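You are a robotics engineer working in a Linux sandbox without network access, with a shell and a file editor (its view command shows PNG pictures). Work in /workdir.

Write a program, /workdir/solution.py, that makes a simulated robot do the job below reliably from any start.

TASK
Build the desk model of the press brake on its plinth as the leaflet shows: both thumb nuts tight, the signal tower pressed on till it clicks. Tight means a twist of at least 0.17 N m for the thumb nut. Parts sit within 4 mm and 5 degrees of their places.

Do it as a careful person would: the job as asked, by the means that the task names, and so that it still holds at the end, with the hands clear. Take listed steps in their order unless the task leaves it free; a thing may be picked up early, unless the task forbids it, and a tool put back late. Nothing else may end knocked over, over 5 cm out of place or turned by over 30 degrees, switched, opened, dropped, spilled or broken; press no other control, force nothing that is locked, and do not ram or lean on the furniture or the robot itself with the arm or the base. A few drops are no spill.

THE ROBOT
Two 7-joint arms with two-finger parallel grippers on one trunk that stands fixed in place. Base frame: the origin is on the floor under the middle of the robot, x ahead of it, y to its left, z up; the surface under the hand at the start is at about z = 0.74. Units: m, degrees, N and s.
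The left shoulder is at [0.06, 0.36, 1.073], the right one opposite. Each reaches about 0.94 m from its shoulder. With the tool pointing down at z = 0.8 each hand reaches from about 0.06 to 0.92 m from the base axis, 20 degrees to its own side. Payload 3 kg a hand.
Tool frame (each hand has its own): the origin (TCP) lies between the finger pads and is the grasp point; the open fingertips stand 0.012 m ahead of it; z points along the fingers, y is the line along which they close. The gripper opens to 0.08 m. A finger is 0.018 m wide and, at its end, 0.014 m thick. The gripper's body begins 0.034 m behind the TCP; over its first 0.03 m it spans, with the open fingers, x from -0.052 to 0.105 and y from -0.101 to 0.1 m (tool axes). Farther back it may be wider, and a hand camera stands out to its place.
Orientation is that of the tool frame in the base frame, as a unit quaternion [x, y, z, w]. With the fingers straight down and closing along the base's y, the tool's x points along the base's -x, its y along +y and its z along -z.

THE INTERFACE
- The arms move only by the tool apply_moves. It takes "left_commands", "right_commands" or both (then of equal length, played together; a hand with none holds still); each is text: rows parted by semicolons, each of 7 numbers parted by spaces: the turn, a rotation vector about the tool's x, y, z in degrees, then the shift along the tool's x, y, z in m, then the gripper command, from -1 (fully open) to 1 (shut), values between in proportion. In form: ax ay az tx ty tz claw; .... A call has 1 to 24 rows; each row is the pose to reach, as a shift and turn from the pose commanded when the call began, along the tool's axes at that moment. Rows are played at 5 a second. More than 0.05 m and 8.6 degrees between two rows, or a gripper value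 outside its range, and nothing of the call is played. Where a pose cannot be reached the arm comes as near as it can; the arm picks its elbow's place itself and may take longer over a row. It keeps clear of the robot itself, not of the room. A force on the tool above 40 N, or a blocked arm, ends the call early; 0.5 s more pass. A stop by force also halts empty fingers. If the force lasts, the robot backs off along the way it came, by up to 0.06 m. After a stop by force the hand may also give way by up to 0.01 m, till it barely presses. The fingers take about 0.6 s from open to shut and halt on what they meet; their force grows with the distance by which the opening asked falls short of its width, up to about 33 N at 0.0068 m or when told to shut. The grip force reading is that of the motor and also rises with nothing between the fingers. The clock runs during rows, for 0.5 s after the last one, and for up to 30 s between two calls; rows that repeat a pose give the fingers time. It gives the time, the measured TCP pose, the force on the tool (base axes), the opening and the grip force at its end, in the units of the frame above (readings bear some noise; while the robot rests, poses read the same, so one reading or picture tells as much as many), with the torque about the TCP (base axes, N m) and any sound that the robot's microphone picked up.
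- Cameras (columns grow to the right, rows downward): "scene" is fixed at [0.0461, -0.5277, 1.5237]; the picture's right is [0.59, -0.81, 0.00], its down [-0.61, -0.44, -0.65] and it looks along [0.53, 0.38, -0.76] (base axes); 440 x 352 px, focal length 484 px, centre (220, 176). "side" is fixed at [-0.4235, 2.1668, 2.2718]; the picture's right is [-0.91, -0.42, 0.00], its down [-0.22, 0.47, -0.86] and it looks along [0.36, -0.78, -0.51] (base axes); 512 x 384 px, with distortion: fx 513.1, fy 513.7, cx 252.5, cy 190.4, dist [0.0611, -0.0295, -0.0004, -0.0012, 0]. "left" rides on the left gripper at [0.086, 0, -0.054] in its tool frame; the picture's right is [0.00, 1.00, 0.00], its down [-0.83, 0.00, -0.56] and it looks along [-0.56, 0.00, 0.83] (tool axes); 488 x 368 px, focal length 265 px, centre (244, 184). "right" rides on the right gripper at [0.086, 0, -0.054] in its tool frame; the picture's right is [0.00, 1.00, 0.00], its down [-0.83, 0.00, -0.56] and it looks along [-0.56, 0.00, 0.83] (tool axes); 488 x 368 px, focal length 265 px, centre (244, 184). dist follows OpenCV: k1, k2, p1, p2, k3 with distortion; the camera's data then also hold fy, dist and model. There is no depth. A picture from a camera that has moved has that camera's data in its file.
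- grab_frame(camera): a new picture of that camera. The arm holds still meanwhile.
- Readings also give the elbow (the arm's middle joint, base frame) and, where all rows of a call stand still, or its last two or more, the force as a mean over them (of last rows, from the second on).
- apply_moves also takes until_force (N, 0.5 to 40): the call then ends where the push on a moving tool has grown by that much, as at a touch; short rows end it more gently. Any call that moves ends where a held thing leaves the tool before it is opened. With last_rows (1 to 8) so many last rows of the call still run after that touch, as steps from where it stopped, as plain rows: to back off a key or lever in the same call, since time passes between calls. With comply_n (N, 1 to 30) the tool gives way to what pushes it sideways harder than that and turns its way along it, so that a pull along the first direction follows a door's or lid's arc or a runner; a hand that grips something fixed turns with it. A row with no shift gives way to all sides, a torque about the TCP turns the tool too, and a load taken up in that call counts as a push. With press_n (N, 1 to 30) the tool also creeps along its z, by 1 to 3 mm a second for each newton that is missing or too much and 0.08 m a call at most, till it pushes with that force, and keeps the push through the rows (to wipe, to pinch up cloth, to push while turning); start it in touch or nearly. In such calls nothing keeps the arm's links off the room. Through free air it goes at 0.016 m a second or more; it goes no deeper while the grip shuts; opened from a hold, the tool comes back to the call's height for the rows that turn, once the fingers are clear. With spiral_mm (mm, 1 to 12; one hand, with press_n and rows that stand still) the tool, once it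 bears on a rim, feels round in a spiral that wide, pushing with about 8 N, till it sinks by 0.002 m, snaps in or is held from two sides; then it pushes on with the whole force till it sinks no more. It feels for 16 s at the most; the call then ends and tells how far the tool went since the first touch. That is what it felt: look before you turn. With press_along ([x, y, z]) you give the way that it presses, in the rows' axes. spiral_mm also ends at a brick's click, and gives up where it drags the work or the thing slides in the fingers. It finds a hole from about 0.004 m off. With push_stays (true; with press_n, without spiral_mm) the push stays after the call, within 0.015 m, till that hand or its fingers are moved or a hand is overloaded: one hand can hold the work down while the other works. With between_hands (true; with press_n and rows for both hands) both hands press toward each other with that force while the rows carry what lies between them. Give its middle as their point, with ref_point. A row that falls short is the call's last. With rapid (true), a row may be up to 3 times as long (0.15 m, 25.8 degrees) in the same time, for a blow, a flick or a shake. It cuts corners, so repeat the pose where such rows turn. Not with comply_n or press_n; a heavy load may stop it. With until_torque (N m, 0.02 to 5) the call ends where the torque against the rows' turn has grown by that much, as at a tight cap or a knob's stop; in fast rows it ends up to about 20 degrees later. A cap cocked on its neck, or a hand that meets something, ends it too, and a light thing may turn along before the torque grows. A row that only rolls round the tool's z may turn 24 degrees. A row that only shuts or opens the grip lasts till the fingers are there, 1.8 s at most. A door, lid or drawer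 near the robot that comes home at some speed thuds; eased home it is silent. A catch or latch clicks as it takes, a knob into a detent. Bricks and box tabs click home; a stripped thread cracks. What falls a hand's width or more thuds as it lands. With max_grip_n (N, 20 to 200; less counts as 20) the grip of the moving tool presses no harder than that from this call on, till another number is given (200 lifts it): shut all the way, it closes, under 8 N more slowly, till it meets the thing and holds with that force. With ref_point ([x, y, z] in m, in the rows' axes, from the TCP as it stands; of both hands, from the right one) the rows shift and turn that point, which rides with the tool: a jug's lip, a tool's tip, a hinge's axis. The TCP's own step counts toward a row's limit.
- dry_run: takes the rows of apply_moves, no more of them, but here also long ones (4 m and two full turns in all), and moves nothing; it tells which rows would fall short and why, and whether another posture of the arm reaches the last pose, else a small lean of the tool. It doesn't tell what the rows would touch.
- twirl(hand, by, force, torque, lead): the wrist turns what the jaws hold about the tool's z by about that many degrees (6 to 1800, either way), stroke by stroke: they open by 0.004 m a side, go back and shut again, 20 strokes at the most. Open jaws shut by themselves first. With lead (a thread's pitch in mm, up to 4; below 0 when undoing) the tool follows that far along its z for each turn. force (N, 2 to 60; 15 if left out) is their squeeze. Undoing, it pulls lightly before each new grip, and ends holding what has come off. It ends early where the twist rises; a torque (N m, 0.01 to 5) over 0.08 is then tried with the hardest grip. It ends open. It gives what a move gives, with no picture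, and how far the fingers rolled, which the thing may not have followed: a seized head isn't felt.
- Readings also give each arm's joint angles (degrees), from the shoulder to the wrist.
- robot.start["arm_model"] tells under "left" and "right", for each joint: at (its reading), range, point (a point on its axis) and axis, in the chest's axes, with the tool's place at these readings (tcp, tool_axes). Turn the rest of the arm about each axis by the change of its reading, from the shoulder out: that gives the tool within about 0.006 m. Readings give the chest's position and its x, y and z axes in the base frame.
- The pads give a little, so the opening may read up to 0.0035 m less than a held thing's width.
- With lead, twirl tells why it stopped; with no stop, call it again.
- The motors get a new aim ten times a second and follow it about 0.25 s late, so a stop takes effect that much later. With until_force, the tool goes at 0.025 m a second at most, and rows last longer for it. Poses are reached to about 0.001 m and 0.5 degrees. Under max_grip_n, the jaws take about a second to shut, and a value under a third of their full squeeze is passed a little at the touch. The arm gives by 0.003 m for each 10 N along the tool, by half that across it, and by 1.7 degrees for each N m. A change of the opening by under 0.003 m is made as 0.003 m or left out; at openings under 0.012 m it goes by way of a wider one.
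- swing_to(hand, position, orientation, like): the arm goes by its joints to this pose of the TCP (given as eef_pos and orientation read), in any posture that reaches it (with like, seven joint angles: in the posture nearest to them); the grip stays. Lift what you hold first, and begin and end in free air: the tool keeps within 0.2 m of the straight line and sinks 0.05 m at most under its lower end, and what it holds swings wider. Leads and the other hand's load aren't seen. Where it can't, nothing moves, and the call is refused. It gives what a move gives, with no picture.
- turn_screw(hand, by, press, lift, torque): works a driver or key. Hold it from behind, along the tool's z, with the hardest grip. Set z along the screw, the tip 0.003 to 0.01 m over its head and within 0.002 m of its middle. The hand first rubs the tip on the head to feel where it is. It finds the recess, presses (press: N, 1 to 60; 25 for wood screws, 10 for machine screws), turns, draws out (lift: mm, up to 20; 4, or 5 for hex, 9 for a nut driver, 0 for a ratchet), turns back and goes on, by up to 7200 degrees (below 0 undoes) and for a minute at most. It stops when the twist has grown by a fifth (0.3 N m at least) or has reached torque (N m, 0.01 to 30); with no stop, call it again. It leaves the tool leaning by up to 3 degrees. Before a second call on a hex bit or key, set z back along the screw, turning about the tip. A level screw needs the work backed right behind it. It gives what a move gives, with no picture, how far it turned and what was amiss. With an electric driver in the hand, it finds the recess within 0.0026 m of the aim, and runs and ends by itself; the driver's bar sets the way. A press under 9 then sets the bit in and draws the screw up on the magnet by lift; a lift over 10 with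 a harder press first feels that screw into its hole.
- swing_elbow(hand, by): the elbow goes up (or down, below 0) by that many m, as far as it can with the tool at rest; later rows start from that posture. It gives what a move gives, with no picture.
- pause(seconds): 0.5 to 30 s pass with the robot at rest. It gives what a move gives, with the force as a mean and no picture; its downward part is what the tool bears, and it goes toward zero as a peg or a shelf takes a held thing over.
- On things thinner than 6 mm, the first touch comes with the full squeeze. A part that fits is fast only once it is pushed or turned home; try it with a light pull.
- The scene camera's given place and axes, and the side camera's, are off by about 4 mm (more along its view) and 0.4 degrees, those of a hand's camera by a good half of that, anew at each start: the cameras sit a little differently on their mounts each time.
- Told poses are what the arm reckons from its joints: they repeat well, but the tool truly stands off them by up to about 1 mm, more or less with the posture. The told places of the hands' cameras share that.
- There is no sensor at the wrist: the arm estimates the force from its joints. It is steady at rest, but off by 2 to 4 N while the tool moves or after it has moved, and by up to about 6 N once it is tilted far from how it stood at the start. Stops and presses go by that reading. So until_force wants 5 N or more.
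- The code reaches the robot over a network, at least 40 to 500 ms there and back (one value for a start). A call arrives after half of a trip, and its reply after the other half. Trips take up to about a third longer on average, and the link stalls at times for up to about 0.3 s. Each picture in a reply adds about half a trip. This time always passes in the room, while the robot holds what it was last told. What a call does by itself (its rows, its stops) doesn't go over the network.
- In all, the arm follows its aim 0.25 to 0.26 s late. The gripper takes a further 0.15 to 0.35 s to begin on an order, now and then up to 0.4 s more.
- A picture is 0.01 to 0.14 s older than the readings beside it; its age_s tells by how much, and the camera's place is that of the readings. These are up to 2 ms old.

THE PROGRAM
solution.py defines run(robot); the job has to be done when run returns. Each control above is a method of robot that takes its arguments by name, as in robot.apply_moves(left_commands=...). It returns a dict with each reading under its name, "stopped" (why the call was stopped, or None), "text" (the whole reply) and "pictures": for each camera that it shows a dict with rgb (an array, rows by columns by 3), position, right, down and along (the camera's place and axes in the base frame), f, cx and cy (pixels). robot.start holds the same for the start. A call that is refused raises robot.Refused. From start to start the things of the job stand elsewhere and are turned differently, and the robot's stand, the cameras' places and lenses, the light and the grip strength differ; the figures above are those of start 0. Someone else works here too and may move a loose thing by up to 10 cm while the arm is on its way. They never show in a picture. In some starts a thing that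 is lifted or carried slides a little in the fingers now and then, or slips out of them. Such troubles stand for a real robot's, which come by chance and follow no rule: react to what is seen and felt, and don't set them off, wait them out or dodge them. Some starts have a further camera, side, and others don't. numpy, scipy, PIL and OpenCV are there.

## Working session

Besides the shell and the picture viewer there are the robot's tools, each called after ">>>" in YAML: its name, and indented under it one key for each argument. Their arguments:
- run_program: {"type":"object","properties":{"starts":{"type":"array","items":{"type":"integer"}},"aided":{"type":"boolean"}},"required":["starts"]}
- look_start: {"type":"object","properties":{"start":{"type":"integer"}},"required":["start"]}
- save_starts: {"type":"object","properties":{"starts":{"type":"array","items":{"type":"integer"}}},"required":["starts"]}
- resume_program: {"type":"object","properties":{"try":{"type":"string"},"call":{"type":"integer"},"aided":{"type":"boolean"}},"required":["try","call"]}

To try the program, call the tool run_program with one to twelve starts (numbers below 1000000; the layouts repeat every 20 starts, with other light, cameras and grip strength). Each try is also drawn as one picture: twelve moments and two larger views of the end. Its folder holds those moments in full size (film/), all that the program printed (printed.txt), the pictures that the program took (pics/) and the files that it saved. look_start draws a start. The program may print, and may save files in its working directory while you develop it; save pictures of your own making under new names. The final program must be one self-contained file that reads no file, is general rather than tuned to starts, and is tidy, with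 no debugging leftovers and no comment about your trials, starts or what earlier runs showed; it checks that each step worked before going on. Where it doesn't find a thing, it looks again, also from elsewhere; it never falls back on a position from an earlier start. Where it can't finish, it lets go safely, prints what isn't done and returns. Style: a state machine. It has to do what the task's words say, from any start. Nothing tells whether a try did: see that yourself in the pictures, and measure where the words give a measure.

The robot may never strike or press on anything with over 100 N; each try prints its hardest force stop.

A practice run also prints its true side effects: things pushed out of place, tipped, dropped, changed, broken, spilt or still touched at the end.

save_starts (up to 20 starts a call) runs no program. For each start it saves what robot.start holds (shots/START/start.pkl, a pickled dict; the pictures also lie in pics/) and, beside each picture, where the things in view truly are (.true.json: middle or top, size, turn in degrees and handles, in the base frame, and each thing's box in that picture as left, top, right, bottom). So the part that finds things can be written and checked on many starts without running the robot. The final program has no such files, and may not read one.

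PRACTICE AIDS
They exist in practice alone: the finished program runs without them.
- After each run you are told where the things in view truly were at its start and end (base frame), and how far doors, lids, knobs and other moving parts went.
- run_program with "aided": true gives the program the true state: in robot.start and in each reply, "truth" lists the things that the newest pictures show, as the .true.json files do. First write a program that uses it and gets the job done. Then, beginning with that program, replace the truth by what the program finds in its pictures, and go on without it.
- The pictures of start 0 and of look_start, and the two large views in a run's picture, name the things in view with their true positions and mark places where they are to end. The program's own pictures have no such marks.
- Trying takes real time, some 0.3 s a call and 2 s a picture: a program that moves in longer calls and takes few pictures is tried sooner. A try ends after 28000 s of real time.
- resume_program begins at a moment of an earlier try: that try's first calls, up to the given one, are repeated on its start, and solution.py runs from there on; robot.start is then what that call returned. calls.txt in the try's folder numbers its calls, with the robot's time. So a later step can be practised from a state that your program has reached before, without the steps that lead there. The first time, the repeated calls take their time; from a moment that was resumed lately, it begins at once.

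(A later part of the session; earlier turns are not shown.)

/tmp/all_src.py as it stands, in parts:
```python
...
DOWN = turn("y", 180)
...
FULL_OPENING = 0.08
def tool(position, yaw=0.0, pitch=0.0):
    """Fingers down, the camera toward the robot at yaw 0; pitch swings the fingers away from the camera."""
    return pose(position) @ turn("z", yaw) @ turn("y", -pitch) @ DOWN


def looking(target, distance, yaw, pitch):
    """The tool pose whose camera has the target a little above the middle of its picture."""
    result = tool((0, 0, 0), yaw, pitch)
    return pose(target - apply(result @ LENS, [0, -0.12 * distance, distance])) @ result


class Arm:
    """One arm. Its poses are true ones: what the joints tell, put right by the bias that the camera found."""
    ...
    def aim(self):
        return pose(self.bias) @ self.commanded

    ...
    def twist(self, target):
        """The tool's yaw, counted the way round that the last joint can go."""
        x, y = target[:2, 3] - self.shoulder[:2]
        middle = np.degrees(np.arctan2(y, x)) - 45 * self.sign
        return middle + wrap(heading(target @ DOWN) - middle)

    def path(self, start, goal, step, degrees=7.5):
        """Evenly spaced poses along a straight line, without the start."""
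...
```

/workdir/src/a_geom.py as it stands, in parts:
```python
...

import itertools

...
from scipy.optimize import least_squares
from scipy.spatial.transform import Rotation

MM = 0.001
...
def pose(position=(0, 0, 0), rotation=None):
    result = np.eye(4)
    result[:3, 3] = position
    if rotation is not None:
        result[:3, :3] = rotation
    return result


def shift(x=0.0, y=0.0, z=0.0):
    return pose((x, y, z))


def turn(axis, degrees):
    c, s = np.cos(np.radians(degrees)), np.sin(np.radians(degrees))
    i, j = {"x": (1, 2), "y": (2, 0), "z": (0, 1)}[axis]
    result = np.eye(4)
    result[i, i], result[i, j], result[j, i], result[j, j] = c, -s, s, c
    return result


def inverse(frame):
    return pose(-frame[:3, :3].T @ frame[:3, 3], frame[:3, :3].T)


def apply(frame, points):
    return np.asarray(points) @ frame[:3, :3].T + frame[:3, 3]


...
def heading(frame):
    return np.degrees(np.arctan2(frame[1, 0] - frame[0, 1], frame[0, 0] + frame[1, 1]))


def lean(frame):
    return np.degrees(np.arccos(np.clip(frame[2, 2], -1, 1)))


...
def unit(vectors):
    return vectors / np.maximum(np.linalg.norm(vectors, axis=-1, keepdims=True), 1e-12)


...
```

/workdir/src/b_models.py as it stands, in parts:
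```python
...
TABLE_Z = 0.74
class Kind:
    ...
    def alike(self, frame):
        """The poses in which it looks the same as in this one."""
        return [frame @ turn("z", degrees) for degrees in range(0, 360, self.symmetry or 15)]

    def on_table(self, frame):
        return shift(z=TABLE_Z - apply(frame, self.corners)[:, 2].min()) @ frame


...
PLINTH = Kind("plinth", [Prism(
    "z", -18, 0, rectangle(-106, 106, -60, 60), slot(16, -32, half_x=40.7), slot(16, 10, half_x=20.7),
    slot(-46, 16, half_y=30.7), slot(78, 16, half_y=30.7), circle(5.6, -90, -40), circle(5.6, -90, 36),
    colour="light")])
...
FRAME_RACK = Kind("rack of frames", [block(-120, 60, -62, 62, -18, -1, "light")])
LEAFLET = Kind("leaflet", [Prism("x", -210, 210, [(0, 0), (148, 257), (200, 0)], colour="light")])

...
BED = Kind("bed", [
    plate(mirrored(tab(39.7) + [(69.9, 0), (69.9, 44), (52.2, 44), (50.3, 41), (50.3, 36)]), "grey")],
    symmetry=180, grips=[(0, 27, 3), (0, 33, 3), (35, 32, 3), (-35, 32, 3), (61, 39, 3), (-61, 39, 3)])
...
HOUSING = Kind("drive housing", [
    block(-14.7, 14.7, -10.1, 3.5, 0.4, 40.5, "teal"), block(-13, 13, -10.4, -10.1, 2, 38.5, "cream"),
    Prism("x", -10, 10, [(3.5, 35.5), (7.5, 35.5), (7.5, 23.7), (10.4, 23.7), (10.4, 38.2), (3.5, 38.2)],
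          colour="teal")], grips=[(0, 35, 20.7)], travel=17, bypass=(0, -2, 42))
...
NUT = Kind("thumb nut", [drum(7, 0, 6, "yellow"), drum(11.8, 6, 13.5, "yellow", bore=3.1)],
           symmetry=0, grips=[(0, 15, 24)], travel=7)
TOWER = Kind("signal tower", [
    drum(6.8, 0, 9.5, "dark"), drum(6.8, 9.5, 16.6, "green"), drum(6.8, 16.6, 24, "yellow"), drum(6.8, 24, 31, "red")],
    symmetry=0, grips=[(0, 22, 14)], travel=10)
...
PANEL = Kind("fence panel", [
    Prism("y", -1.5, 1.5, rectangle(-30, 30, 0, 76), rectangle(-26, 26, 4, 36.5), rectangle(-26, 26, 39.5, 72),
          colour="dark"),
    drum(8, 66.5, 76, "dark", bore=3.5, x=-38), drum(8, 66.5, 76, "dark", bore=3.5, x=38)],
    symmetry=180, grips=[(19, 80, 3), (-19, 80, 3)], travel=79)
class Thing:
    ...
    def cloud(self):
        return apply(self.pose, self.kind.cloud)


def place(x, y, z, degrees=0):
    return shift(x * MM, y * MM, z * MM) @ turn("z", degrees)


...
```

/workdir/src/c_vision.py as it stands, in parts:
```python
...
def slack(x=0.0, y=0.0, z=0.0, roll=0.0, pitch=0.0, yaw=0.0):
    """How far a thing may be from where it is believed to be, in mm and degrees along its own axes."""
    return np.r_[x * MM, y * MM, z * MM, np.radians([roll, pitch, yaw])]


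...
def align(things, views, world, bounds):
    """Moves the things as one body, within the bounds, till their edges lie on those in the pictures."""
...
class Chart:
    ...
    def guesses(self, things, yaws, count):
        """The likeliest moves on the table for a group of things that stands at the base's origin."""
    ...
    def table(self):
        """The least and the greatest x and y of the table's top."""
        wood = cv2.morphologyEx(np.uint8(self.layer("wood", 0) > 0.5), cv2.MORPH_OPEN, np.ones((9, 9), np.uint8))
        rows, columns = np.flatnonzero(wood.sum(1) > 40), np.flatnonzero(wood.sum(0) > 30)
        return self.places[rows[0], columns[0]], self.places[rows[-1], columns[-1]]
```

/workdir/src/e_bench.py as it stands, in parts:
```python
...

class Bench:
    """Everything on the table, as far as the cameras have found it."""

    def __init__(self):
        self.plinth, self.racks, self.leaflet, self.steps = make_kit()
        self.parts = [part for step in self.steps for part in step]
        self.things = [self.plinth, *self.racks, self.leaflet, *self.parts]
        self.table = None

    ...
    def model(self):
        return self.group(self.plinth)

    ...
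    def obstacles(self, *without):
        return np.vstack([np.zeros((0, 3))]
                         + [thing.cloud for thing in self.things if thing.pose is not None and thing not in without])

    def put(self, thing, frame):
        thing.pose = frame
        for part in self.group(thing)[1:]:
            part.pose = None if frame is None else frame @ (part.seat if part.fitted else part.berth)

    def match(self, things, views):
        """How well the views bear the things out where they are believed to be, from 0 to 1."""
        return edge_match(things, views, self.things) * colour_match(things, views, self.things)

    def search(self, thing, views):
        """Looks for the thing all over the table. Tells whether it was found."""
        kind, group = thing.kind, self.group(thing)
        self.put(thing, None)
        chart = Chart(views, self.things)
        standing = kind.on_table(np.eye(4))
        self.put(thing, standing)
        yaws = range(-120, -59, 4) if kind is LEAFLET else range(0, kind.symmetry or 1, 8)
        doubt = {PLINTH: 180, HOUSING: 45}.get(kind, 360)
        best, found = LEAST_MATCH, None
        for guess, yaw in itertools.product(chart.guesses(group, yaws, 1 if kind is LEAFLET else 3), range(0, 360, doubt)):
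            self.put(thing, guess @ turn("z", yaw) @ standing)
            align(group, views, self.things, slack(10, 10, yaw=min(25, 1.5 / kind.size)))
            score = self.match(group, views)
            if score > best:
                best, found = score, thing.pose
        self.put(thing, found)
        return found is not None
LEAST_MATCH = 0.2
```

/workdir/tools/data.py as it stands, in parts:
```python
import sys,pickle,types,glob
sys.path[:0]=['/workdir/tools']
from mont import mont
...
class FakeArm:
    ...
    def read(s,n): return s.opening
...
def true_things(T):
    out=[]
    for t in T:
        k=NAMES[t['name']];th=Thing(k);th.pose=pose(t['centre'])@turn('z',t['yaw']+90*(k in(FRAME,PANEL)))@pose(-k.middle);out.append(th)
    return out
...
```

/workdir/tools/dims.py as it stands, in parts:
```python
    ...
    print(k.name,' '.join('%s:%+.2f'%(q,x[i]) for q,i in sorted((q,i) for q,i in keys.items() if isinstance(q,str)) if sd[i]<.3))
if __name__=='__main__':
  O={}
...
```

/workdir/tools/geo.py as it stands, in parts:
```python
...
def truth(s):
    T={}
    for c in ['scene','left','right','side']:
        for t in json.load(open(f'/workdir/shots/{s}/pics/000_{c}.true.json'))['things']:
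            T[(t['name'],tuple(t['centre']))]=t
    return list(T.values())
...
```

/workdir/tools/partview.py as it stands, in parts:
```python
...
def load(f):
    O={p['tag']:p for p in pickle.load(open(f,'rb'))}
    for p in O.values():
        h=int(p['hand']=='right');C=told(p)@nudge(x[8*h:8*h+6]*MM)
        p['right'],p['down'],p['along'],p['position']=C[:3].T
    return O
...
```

View /workdir/view/a.png

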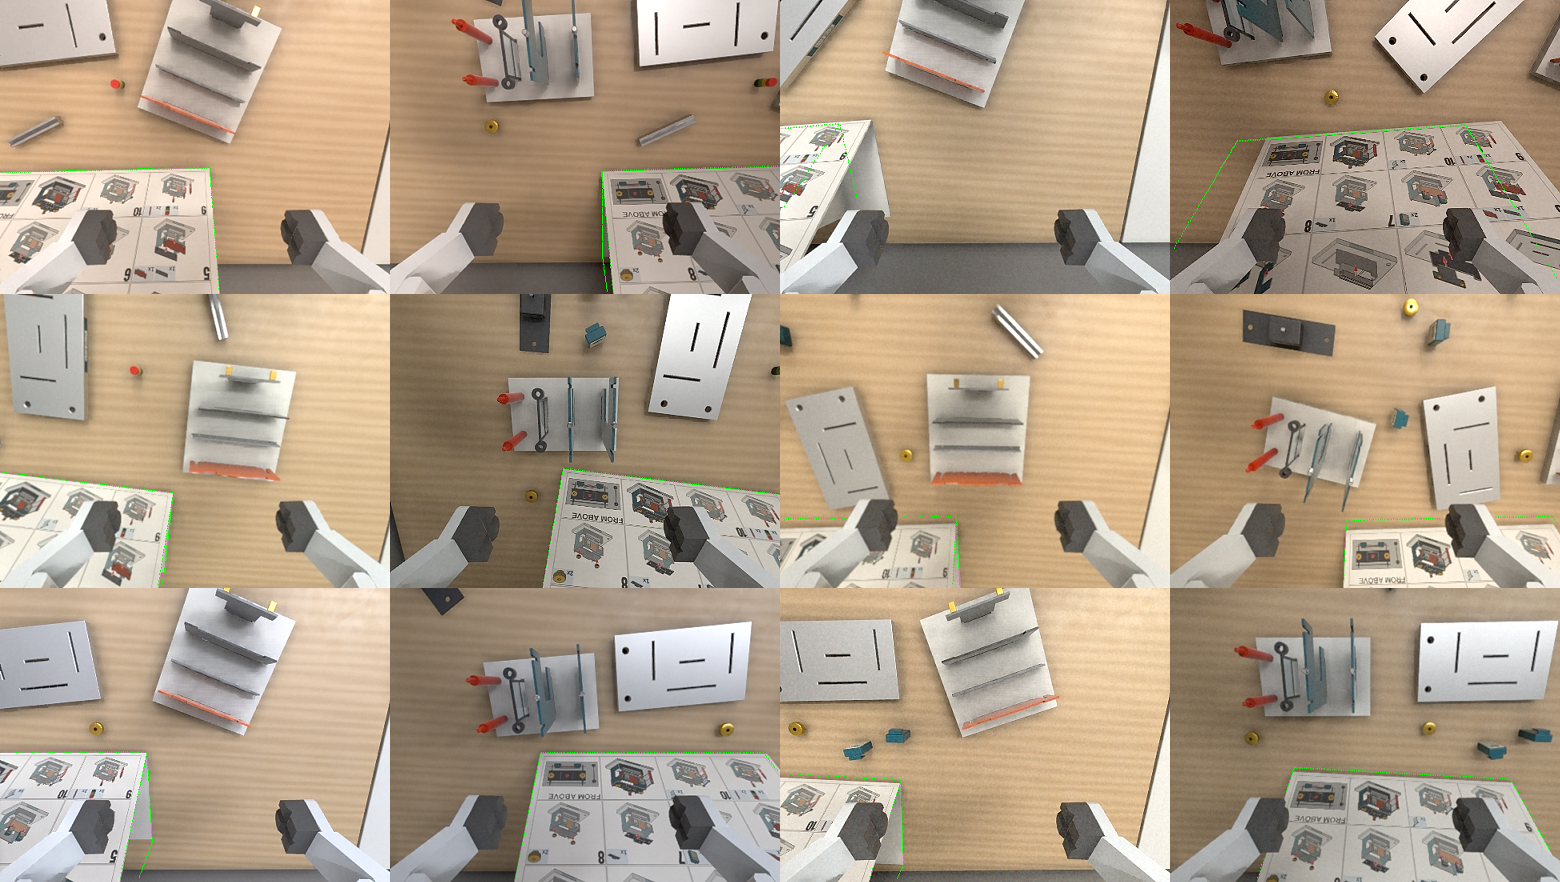

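```bash
cd /workdir && python - <<'E'
s=open('src/e_bench.py').read()
i=s.index('        doubt = {')
s=s[:i]+'''        doubt = {PLINTH: 180, HOUSING: 45}.get(kind, 360)
        length, width, _ = np.ptp(kind.corners, axis=0) / MM
        best, found = LEAST_MATCH, None
        for guess, yaw in itertools.product(chart.guesses(group, yaws, 3), range(0, 360, doubt)):
            self.put(thing, guess @ turn("z", yaw) @ standing)
            align(group, views, self.things, slack(4 + length / 9, 4 + width / 9, yaw=min(25, 1.5 / kind.size)))
            score = self.match(group, views)
            if score > best:
                best, found = score, thing.pose
        self.put(thing, found)
        return found is not None
'''
s=s.replace('class Bench:','LEAST_MATCH = 0.22\n\n\nclass Bench:')
open('src/e_bench.py','w').write(s)
s=open('src/b_models.py').read()
s=s.replace("(148, 257), (200, 0)","(148, 257), (175, 0)")
open('src/b_models.py','w').write(s)
E
cat > src/f_plan.py <<'E'
# ---------------------------------------------------------------- planning

HAND = [(-21, 21, -102, 102, -70, -35), (-32, 32, -104, 104, -125, -70), (-54, -20, -25, 25, -90, -35),
        (66, 106, -22, 22, -80, -34), (20, 80, -8, 8, -95, -55), (-62, 62, -62, 62, -260, -105)]
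PITCHES = (0, 12, -12, 25, -25, 40, -40)
FINGER_ROOM = 16 * MM
RELEASE_ROOM = 9 * MM
HOVER = 45 * MM


class Purpose(Enum):
    FIT = auto()
    SET_ASIDE = auto()
    TOW = auto()


@dataclass
class Plan:
    """One arm takes a part, at start, by the grip (the tool's pose in the part's frame) and brings it to goal."""
    cost: float
    purpose: Purpose
    part: Thing
    arm: Arm
    grip: np.ndarray
    width: float
    start: np.ndarray
    goal: np.ndarray


def raised(frame, height):
    return shift(z=height) @ frame


def cheapest(plans):
    return min((plan for plan in plans if plan), key=lambda plan: plan.cost, default=None)


class Planner:
    """Chooses arms, grips and ways that are in reach and clear of everything on the bench."""

    def __init__(self, bench, arms):
        self.bench, self.arms = bench, arms

    def clearance(self, arm, target, opening, points, load=None):
        """The room, up to 3 cm, round the hand, its wrist and its load (corners in the tool's frame)."""
        half = opening / 2 / MM
        boxes = HAND + [(-10, 10, side * (half + inner), side * (half + outer), back, front) for side in (1, -1)
                        for inner, outer, back, front in ((0, 14, -6, 12), (9, 20, -16, -6), (10, 26, -37, -16))]
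        ends = np.reshape(boxes, (-1, 3, 2)) * MM
        if load is not None:
            ends = np.vstack([ends, [np.c_[load.min(0), load.max(0)]]])
        wrist, outward = arm.wrist(target)
        joints = apply(inverse(target), wrist + np.outer([-0.06, 0.06], np.cross(target[:3, 2], outward)))
        middles = np.vstack([joints, ends.mean(2)])
        halves = np.vstack([np.full((2, 3), 0.05), np.ptp(ends, axis=2) / 2])
        lowest = (apply(target, middles) - halves @ np.abs(target[:3, :3]).T)[:2 + len(HAND)].min(0)
        room = min(0.03, lowest[2] - TABLE_Z, lowest[1] - self.bench.table[0][1] - 0.01)
        local = apply(inverse(target), points)
        for middle, half_size in zip(middles, halves):
            near = local[np.abs(local[:, 2] - middle[2]) < half_size[2] + room]
            room = np.linalg.norm(np.maximum(np.abs(near - middle) - half_size, 0), axis=1).min(initial=room)
        return room

    def route(self, arm, goal, load=None):
        """Up, across and down to the goal, as low as is safe."""
        points = self.bench.obstacles(load)
        corners = None if load is None else apply(inverse(arm.pose) @ load.pose, load.kind.corners)
        opening, best, way = max(arm.read("opening"), arm.asked_opening), -np.inf, None
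        lowest = max(arm.aim[2, 3], goal[2, 3])
        for inward, height in itertools.product((0, 0.07), np.arange(lowest, max(lowest + 0.01, 1.13), 0.025)):
            tops = [raised(end, height - end[2, 3]) for end in (arm.aim, goal)]
            if inward:
                tops[1:1] = [shift(*inward * unit((0.4, 0.2 * arm.sign) - top[:2, 3])) @ top for top in tops]
            poses = [step for a, b in zip(tops, tops[1:]) for step in arm.path(a, b, 0.03, 15)]
            score = min(self.clearance(arm, step, opening, points, corners) for step in poses + tops[:1])
            score -= 0.5 * max(0, max(map(arm.strain, poses + tops[:1])) - 1.02)
            if score > best:
                best, way = score, tops + [goal]
            if best > 0.02:
                break
        return way

    def vantage(self, arm, point, yaw, distance=0.17, pitch=0):
        """A pose from which the arm's camera sees the point, as near to the one asked for as can be."""
        points = self.bench.obstacles()
        changes = itertools.product((1, 1.2, 1.45, 1.75, 2.1), range(-180, 180, 15), (0, 12, -12, 25, -25, 45))
        for farther, turned, tipped in sorted(changes, key=lambda c: 3 * c[0] + abs(c[1]) / 30 + abs(c[2]) / 20):
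            target = looking(point, distance * farther, yaw + turned, pitch + tipped)
            if (max(arm.strain(target), arm.strain(raised(target, 0.08))) < 0.95
                    and self.clearance(arm, target, FULL_OPENING, points) > 0.02):
                return target
        return arm.rest

    def effort(self, arm, target, opening, rise, points):
        """The cost of working at a pose and of coming straight down to it; infinite where that can't be done."""
        strain = max(arm.strain(target), arm.strain(raised(target, rise)))
        if strain > 1 or target[1, 3] * arm.sign < -0.2 or target[2, 2] > -0.45 or abs(target[2, 1]) > 0.3:
            return np.inf
        room = min(self.clearance(arm, raised(target, height), opening, points) for height in (0, 0.025))
        if room < 1.5 * MM:
            return np.inf
        return 3 * max(0, strain - 0.7) + (max(0, 0.01 - room) / 0.004) ** 2 + abs(arm.twist(target)) / 360

    def grips(self, part, pitches):
        """The cost, the tool's pose in the part's frame and the width of each way to hold the part."""
        for (rank, (x, z, width)), pitch, yaw in itertools.product(
                enumerate(part.kind.grips), pitches, (0, 180) if part.kind.symmetry == 360 else (0,)):
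            grip = tool((x, 0, z + min(abs(pitch) / 8, 3) * MM), yaw, pitch)
            if apply(inverse(grip), part.kind.corners)[:, 2].min() > -0.03:
                yield 0.4 * rank + abs(pitch) / 15, grip, width

    def carry(self, purpose, part, start, goal, pitches=PITCHES):
        """The best plan to bring a part from start to goal in one go, or None."""
        points, kind, best = self.bench.obstacles(part), part.kind, None
        at_start, at_goal = (points[np.linalg.norm(points[:, :2] - end[:2, 3], axis=1) < 0.25] for end in (start, goal))
        starts, goals = ([end] if purpose is Purpose.TOW else kind.alike(end) for end in (start, goal))
        for (cost, grip, width), arm in itertools.product(sorted(self.grips(part, pitches), key=lambda g: g[0]), self.arms):
            if best and cost >= best.cost:
                break
            taking = [self.effort(arm, end @ grip, width + FINGER_ROOM, 0.1, at_start) for end in starts]
            if min(taking) < np.inf:
                leaving = [self.effort(arm, end @ grip, width + RELEASE_ROOM, 0.1, at_goal) for end in goals]
                cost += min(taking) + min(leaving)
                if cost < (best.cost if best else np.inf):
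                    best = Plan(cost, purpose, part, arm, grip, width, starts[np.argmin(taking)], goals[np.argmin(leaving)])
        return best

    def fit(self, part, start, seat):
        straight = part.kind in (NUT, TOWER)
        return self.carry(Purpose.FIT, part, start, self.bench.plinth.pose @ seat, (0,) if straight else PITCHES)

    def set_aside(self, part, keep_free=np.zeros((0, 3))):
        """A plan to stand a loose part on a free spot that is easy to reach for the hands."""
        tree = cKDTree(np.vstack([self.bench.obstacles(part), keep_free])[:, :2])
        spots = np.array(list(itertools.product(np.arange(self.bench.table[0][0] + 0.02 + part.kind.size / 2, 0.76, 0.02),
                                                np.arange(-0.3, 0.31, 0.02))))
        room = tree.query(spots)[0] - part.kind.size / 2
        strains = np.array([max(arm.strain(tool((*spot, TABLE_Z))) for arm in self.arms) for spot in spots])
        merits = np.minimum(room, 0.07) - 0.05 * np.abs(spots[:, 1]) - 0.1 * ((strains > 0.95) | (np.abs(spots[:, 1]) > 0.19))
        for spot in spots[room > 0.02][np.argsort(-merits[room > 0.02])][:12]:
            yaws = range(0, part.kind.symmetry or 1, 90)
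            goals = [part.kind.on_table(shift(*spot) @ turn("z", heading(self.bench.plinth.pose) + yaw)) for yaw in yaws]
            for goal in goals:
                plan = self.carry(Purpose.SET_ASIDE, part, part.pose, goal)
                if plan:
                    return plan
        return None

    def overreach(self, plinth_pose):
        """The greatest strain that a part still to be fitted would ask of its arm with the plinth there."""
        strains = [0]
        for part in self.bench.parts:
            if not part.fitted:
                arms = [arm for arm, rack in zip(self.arms, self.bench.racks) if part.rack in (rack, None)]
                x, z, _ = part.kind.grips[0]
                strains.append(min(arm.strain(tool(apply(plinth_pose @ part.seat, (x, 0, z)))) for arm in arms))
        return max(strains)

    def tow(self):
        """A plan to slide the plinth into reach by a plate that stands in it, or first to clear its way."""
        bench, plinth = self.bench, self.bench.plinth
        others = [thing for thing in bench.things if thing.pose is not None and thing not in bench.model]
        options = []
        for way in itertools.product(np.arange(-0.2, 0.001, 0.01), np.arange(-0.1, 0.101, 0.01), [0]):
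            if self.overreach(pose(way) @ plinth.pose) < 0.92 and (plinth.cloud[:, 0] + way[0]).min() > bench.table[0][0]:
                stages = [inverse(pose(np.multiply(way, part)) @ plinth.pose) for part in (0.33, 0.67, 1)]
                hit = [thing for thing in others if any(
                    (np.abs(apply(stage, thing.cloud)[:, :2]) < PLINTH.corners.max(0)[:2] + 0.012).all(1).any()
                    for stage in stages)]
                if all(thing in bench.parts and not thing.rack for thing in hit):
                    options.append((np.linalg.norm(way) + 0.06 * len(hit), way, hit))
        if not options:
            return None
        _, way, hit = min(options, key=lambda option: option[0])
        if hit:
            return self.set_aside(hit[0], np.vstack([plinth.cloud + np.multiply(way, part) for part in (0.5, 1)]))
        return next(filter(None, (self.carry(Purpose.TOW, part, part.pose, pose(way) @ part.pose)
                                  for part in bench.model[1:3])), None)

    def next_plan(self, parts):
        """What to do next toward fitting the given parts, which belong to one step."""
        if 1 < len(self.bench.model) < 4 and self.overreach(self.bench.plinth.pose) > 0.99:
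            plan = self.tow()
            if plan:
                return plan
        for part in parts:
            twins = [twin for twin in parts if twin.kind is part.kind]
            plan = cheapest(self.fit(twin, twin.pose, part.seat) for twin in twins)
            if plan:
                part.seat = plan.part.seat
                plan.part.seat = inverse(self.bench.plinth.pose) @ plan.goal
                return plan
        return cheapest(self.set_aside(part) for part in parts if part.berth is None)
E
sed -i 's/^import itertools$/import itertools\nfrom dataclasses import dataclass\nfrom enum import Enum, auto/; s/^from scipy.spatial.transform/from scipy.spatial import cKDTree\nfrom scipy.spatial.transform/' src/a_geom.py
cat > tools/plantest.py <<'E'
import sys,time;sys.path[:0]=['/workdir/tools']
from data import *
from geo import truth
def bench_of(s):
    B=Bench();T=true_things(truth(s));rng=np.random.default_rng(s)
    B.plinth.pose=PLINTH.on_table([t for t in T if t.kind is PLINTH][0].pose)
    B.table=(np.array([min(t.cloud[:,0].min() for t in T)-.03,-.59]),np.array([1.1,.6]))
    for r,ref,b in((B.racks[0],BED,place(0,0,0)),(B.racks[1],PANEL,place(0,0,-15,90))):
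        B.put(r,r.kind.on_table([t for t in T if t.kind is ref][0].pose@inverse(b)))
    B.leaflet.pose=shift(max(B.plinth.cloud[:,0].max()+.05,B.obstacles()[:,0].max()+.015,max(t.middle[0]+.035 for t in T if abs(t.middle[1])<.25)),-.03,.74)@turn('z',-90)
    for p in B.parts:
        c=[t for t in T if t.kind is p.kind]
        if not p.rack and c: p.pose=p.kind.on_table(c[0].pose);T.remove(c[0])
    for p in B.parts:
        while p.pose is None:
            xy=rng.uniform([B.table[0][0]+.03,-.4],[B.leaflet.pose[0,3]-.03,.35])
            if np.linalg.norm(B.obstacles()[:,:2]-xy,axis=1).min()>.02+p.kind.size/2:p.pose=p.kind.on_table(shift(*xy)@turn('z',rng.uniform(0,360)))
    return B
def sim(B,s,verbose=True):
    rob=types.SimpleNamespace(start=pickle.load(open(f'shots/{s%20}/start.pkl','rb')));arms=[Arm(rob,'left'),Arm(rob,'right')];P=Planner(B,arms);out=[];t0=time.time()
    for step in B.steps:
        for n in range(9):
            todo=[p for p in step if not p.fitted]
            if not todo:break
            pl=P.next_plan(todo)
            if not pl or n==8:
                out.append('FAIL '+todo[0].kind.name.upper());todo[0].fitted=True;todo[0].pose=B.plinth.pose@todo[0].seat;continue
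            pit=round(lean(pl.grip@DOWN));d=pl.part.kind.name.split()[-1][:5]+':'+pl.arm.side[0]+('/%d'%pit if pit else '')+('(%.0f)'%pl.cost if pl.cost>2.5 else '')
            if pl.purpose is Purpose.TOW:
                w=(pl.goal-pl.start)[:3,3];B.put(B.plinth,pose(w)@B.plinth.pose);d='TOW%s'%(w[:2]*100).round().astype(int)+d
            else:
                pl.part.pose=pl.goal;pl.part.fitted=pl.purpose is Purpose.FIT;d=d if pl.part.fitted else 'ASIDE-'+d
            out.append(d)
    print(s,' '.join(o for o in out if verbose or o[:3].isupper()),'%.0fs'%(time.time()-t0),flush=True)
if __name__=='__main__':
    for s in map(int,sys.argv[1:]): sim(bench_of(s),s)
E
export OMP_NUM_THREADS=1; (python tools/plantest.py 0 1 2 3 4 5 6 7 8 9 > /tmp/a.txt 2>&1 & python tools/plantest.py 10 11 12 13 14 15 16 17 18 19 >/tmp/b.txt 2>&1; wait); cat /tmp/a.txt /tmp/b.txt
```

```text
0 gauge:l bed:l FAIL DIE frame:r frame:r ram:l bar:l housi:r FAIL DRIVE HOUSING cover:r nut:r(3) nut:r(3) post:r/12 post:r/12 tower:r FAIL FENCE PANEL 3s
1 gauge:l bed:l die:r frame:r frame:r ram:l bar:l housi:l housi:l cover:r nut:r(3) nut:l(3) post:r/12 post:r/12 tower:l FAIL FENCE PANEL 1s
2 gauge:l bed:l die:l frame:r frame:r ram:l bar:l housi:r housi:r cover:r nut:r(4) ASIDE-nut:r/25(4) nut:l(3) post:r/12 post:r tower:l FAIL FENCE PANEL 1s
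3 gauge:l/25(3) ASIDE-housi:r TOW[-12   0]gauge:r/25 bed:l die:l frame:r frame:r ram:l/12 bar:l housi:l FAIL DRIVE HOUSING cover:r nut:l(3) ASIDE-nut:l/25(3) nut:r(4) post:r/12 post:r/12 ASIDE-tower:l/12 tower:l FAIL FENCE PANEL 4s
4 gauge:l bed:l die:l frame:r frame:r ram:l bar:l housi:r housi:l cover:r nut:r(3) FAIL THUMB NUT post:r/12 post:r/12 tower:r FAIL FENCE PANEL 4s
5 gauge:l TOW[-4 -1]gauge:l bed:l die:l frame:r frame:r ram:l bar:l housi:l FAIL DRIVE HOUSING cover:r nut:r(3) nut:l(3) post:r(3) post:r tower:r FAIL FENCE PANEL 4s
6 gauge:l/40(4) bed:l die:l frame:r frame:r ram:l bar:l housi:l/25(7) FAIL DRIVE HOUSING cover:r nut:r(3) nut:r(5) post:r/12 post:r/12 tower:l FAIL FENCE PANEL 1s
7 gauge:l TOW[-7 -2]gauge:l bed:l die:r frame:r frame:r ram:l bar:l housi:l FAIL DRIVE HOUSING cover:l nut:l(3) ASIDE-nut:l/12 nut:l(3) post:r/12 post:r tower:r FAIL FENCE PANEL 4s
8 gauge:l TOW[-3 -3]gauge:l bed:l die:l frame:r frame:r ram:l bar:l housi:r FAIL DRIVE HOUSING cover:r/25(3) nut:l(3) nut:r(3) post:r(4) post:r/12 tower:l FAIL FENCE PANEL 3s
9 gauge:l bed:l die:l frame:r frame:r ram:l bar:l housi:l housi:l cover:r nut:l(3) FAIL THUMB NUT post:r/12 post:r/12 tower:r FAIL FENCE PANEL 3s
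10 gauge:l bed:l die:l frame:r frame:r ram:l bar:l housi:r housi:l cover:l nut:r(3) nut:r(3) post:r/12 post:r/12 tower:r FAIL FENCE PANEL 1s
11 gauge:l bed:l ASIDE-die:r/12 die:r frame:r frame:r ram:l bar:l housi:r FAIL DRIVE HOUSING cover:r nut:l(3) nut:r(3) post:r/12 post:r/12 tower:r FAIL FENCE PANEL 2s
12 gauge:r TOW[-2  0]gauge:r bed:l die:r frame:r frame:r ram:l bar:l housi:r housi:r cover:r nut:r(3) nut:l(3) post:r/25(3) post:r tower:l FAIL FENCE PANEL 2s
13 gauge:l bed:l die:l frame:r frame:r ram:l bar:l housi:l FAIL DRIVE HOUSING cover:r nut:r(3) FAIL THUMB NUT post:r/12 post:r/12 tower:l FAIL FENCE PANEL 7s
14 gauge:l bed:l FAIL DIE frame:r/12 frame:r ram:l bar:l/12(3) housi:r FAIL DRIVE HOUSING cover:r nut:l(3) nut:r(3) post:r/12 ASIDE-tower:l ASIDE-tower:l ASIDE-tower:l ASIDE-tower:l ASIDE-tower:l ASIDE-tower:l ASIDE-tower:l FAIL FENCE POST FAIL FENCE PANEL 6s
15 gauge:l bed:l FAIL DIE frame:r frame:r ram:l bar:l housi:r housi:l cover:r nut:l(3) FAIL THUMB NUT post:r/12 post:r/12 tower:r FAIL FENCE PANEL 3s
16 gauge:l bed:l die:l frame:r frame:r ram:l bar:l housi:l housi:l/12 cover:r nut:r(3) nut:l(3) post:r/12 post:r tower:l FAIL FENCE PANEL 1s
17 gauge:l bed:l die:l frame:r frame:r/12(3) ram:l bar:l FAIL DRIVE HOUSING FAIL DRIVE HOUSING cover:r nut:l(3) nut:l(3) post:r/12 post:r/12 tower:r FAIL FENCE PANEL 3s
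18 gauge:l bed:l die:r/25(6) frame:r frame:r ram:l bar:l housi:r/12 housi:r/40(7) cover:r nut:l(3) nut:l(8) post:r/12 post:r/12 FAIL SIGNAL TOWER FAIL FENCE PANEL 6s
19 gauge:l bed:l die:l frame:r frame:r ram:l bar:l housi:l ASIDE-housi:r/40(7) housi:r cover:r nut:l(3) nut:r(3) post:r/12 post:r/12 tower:l FAIL FENCE PANEL 1s
```

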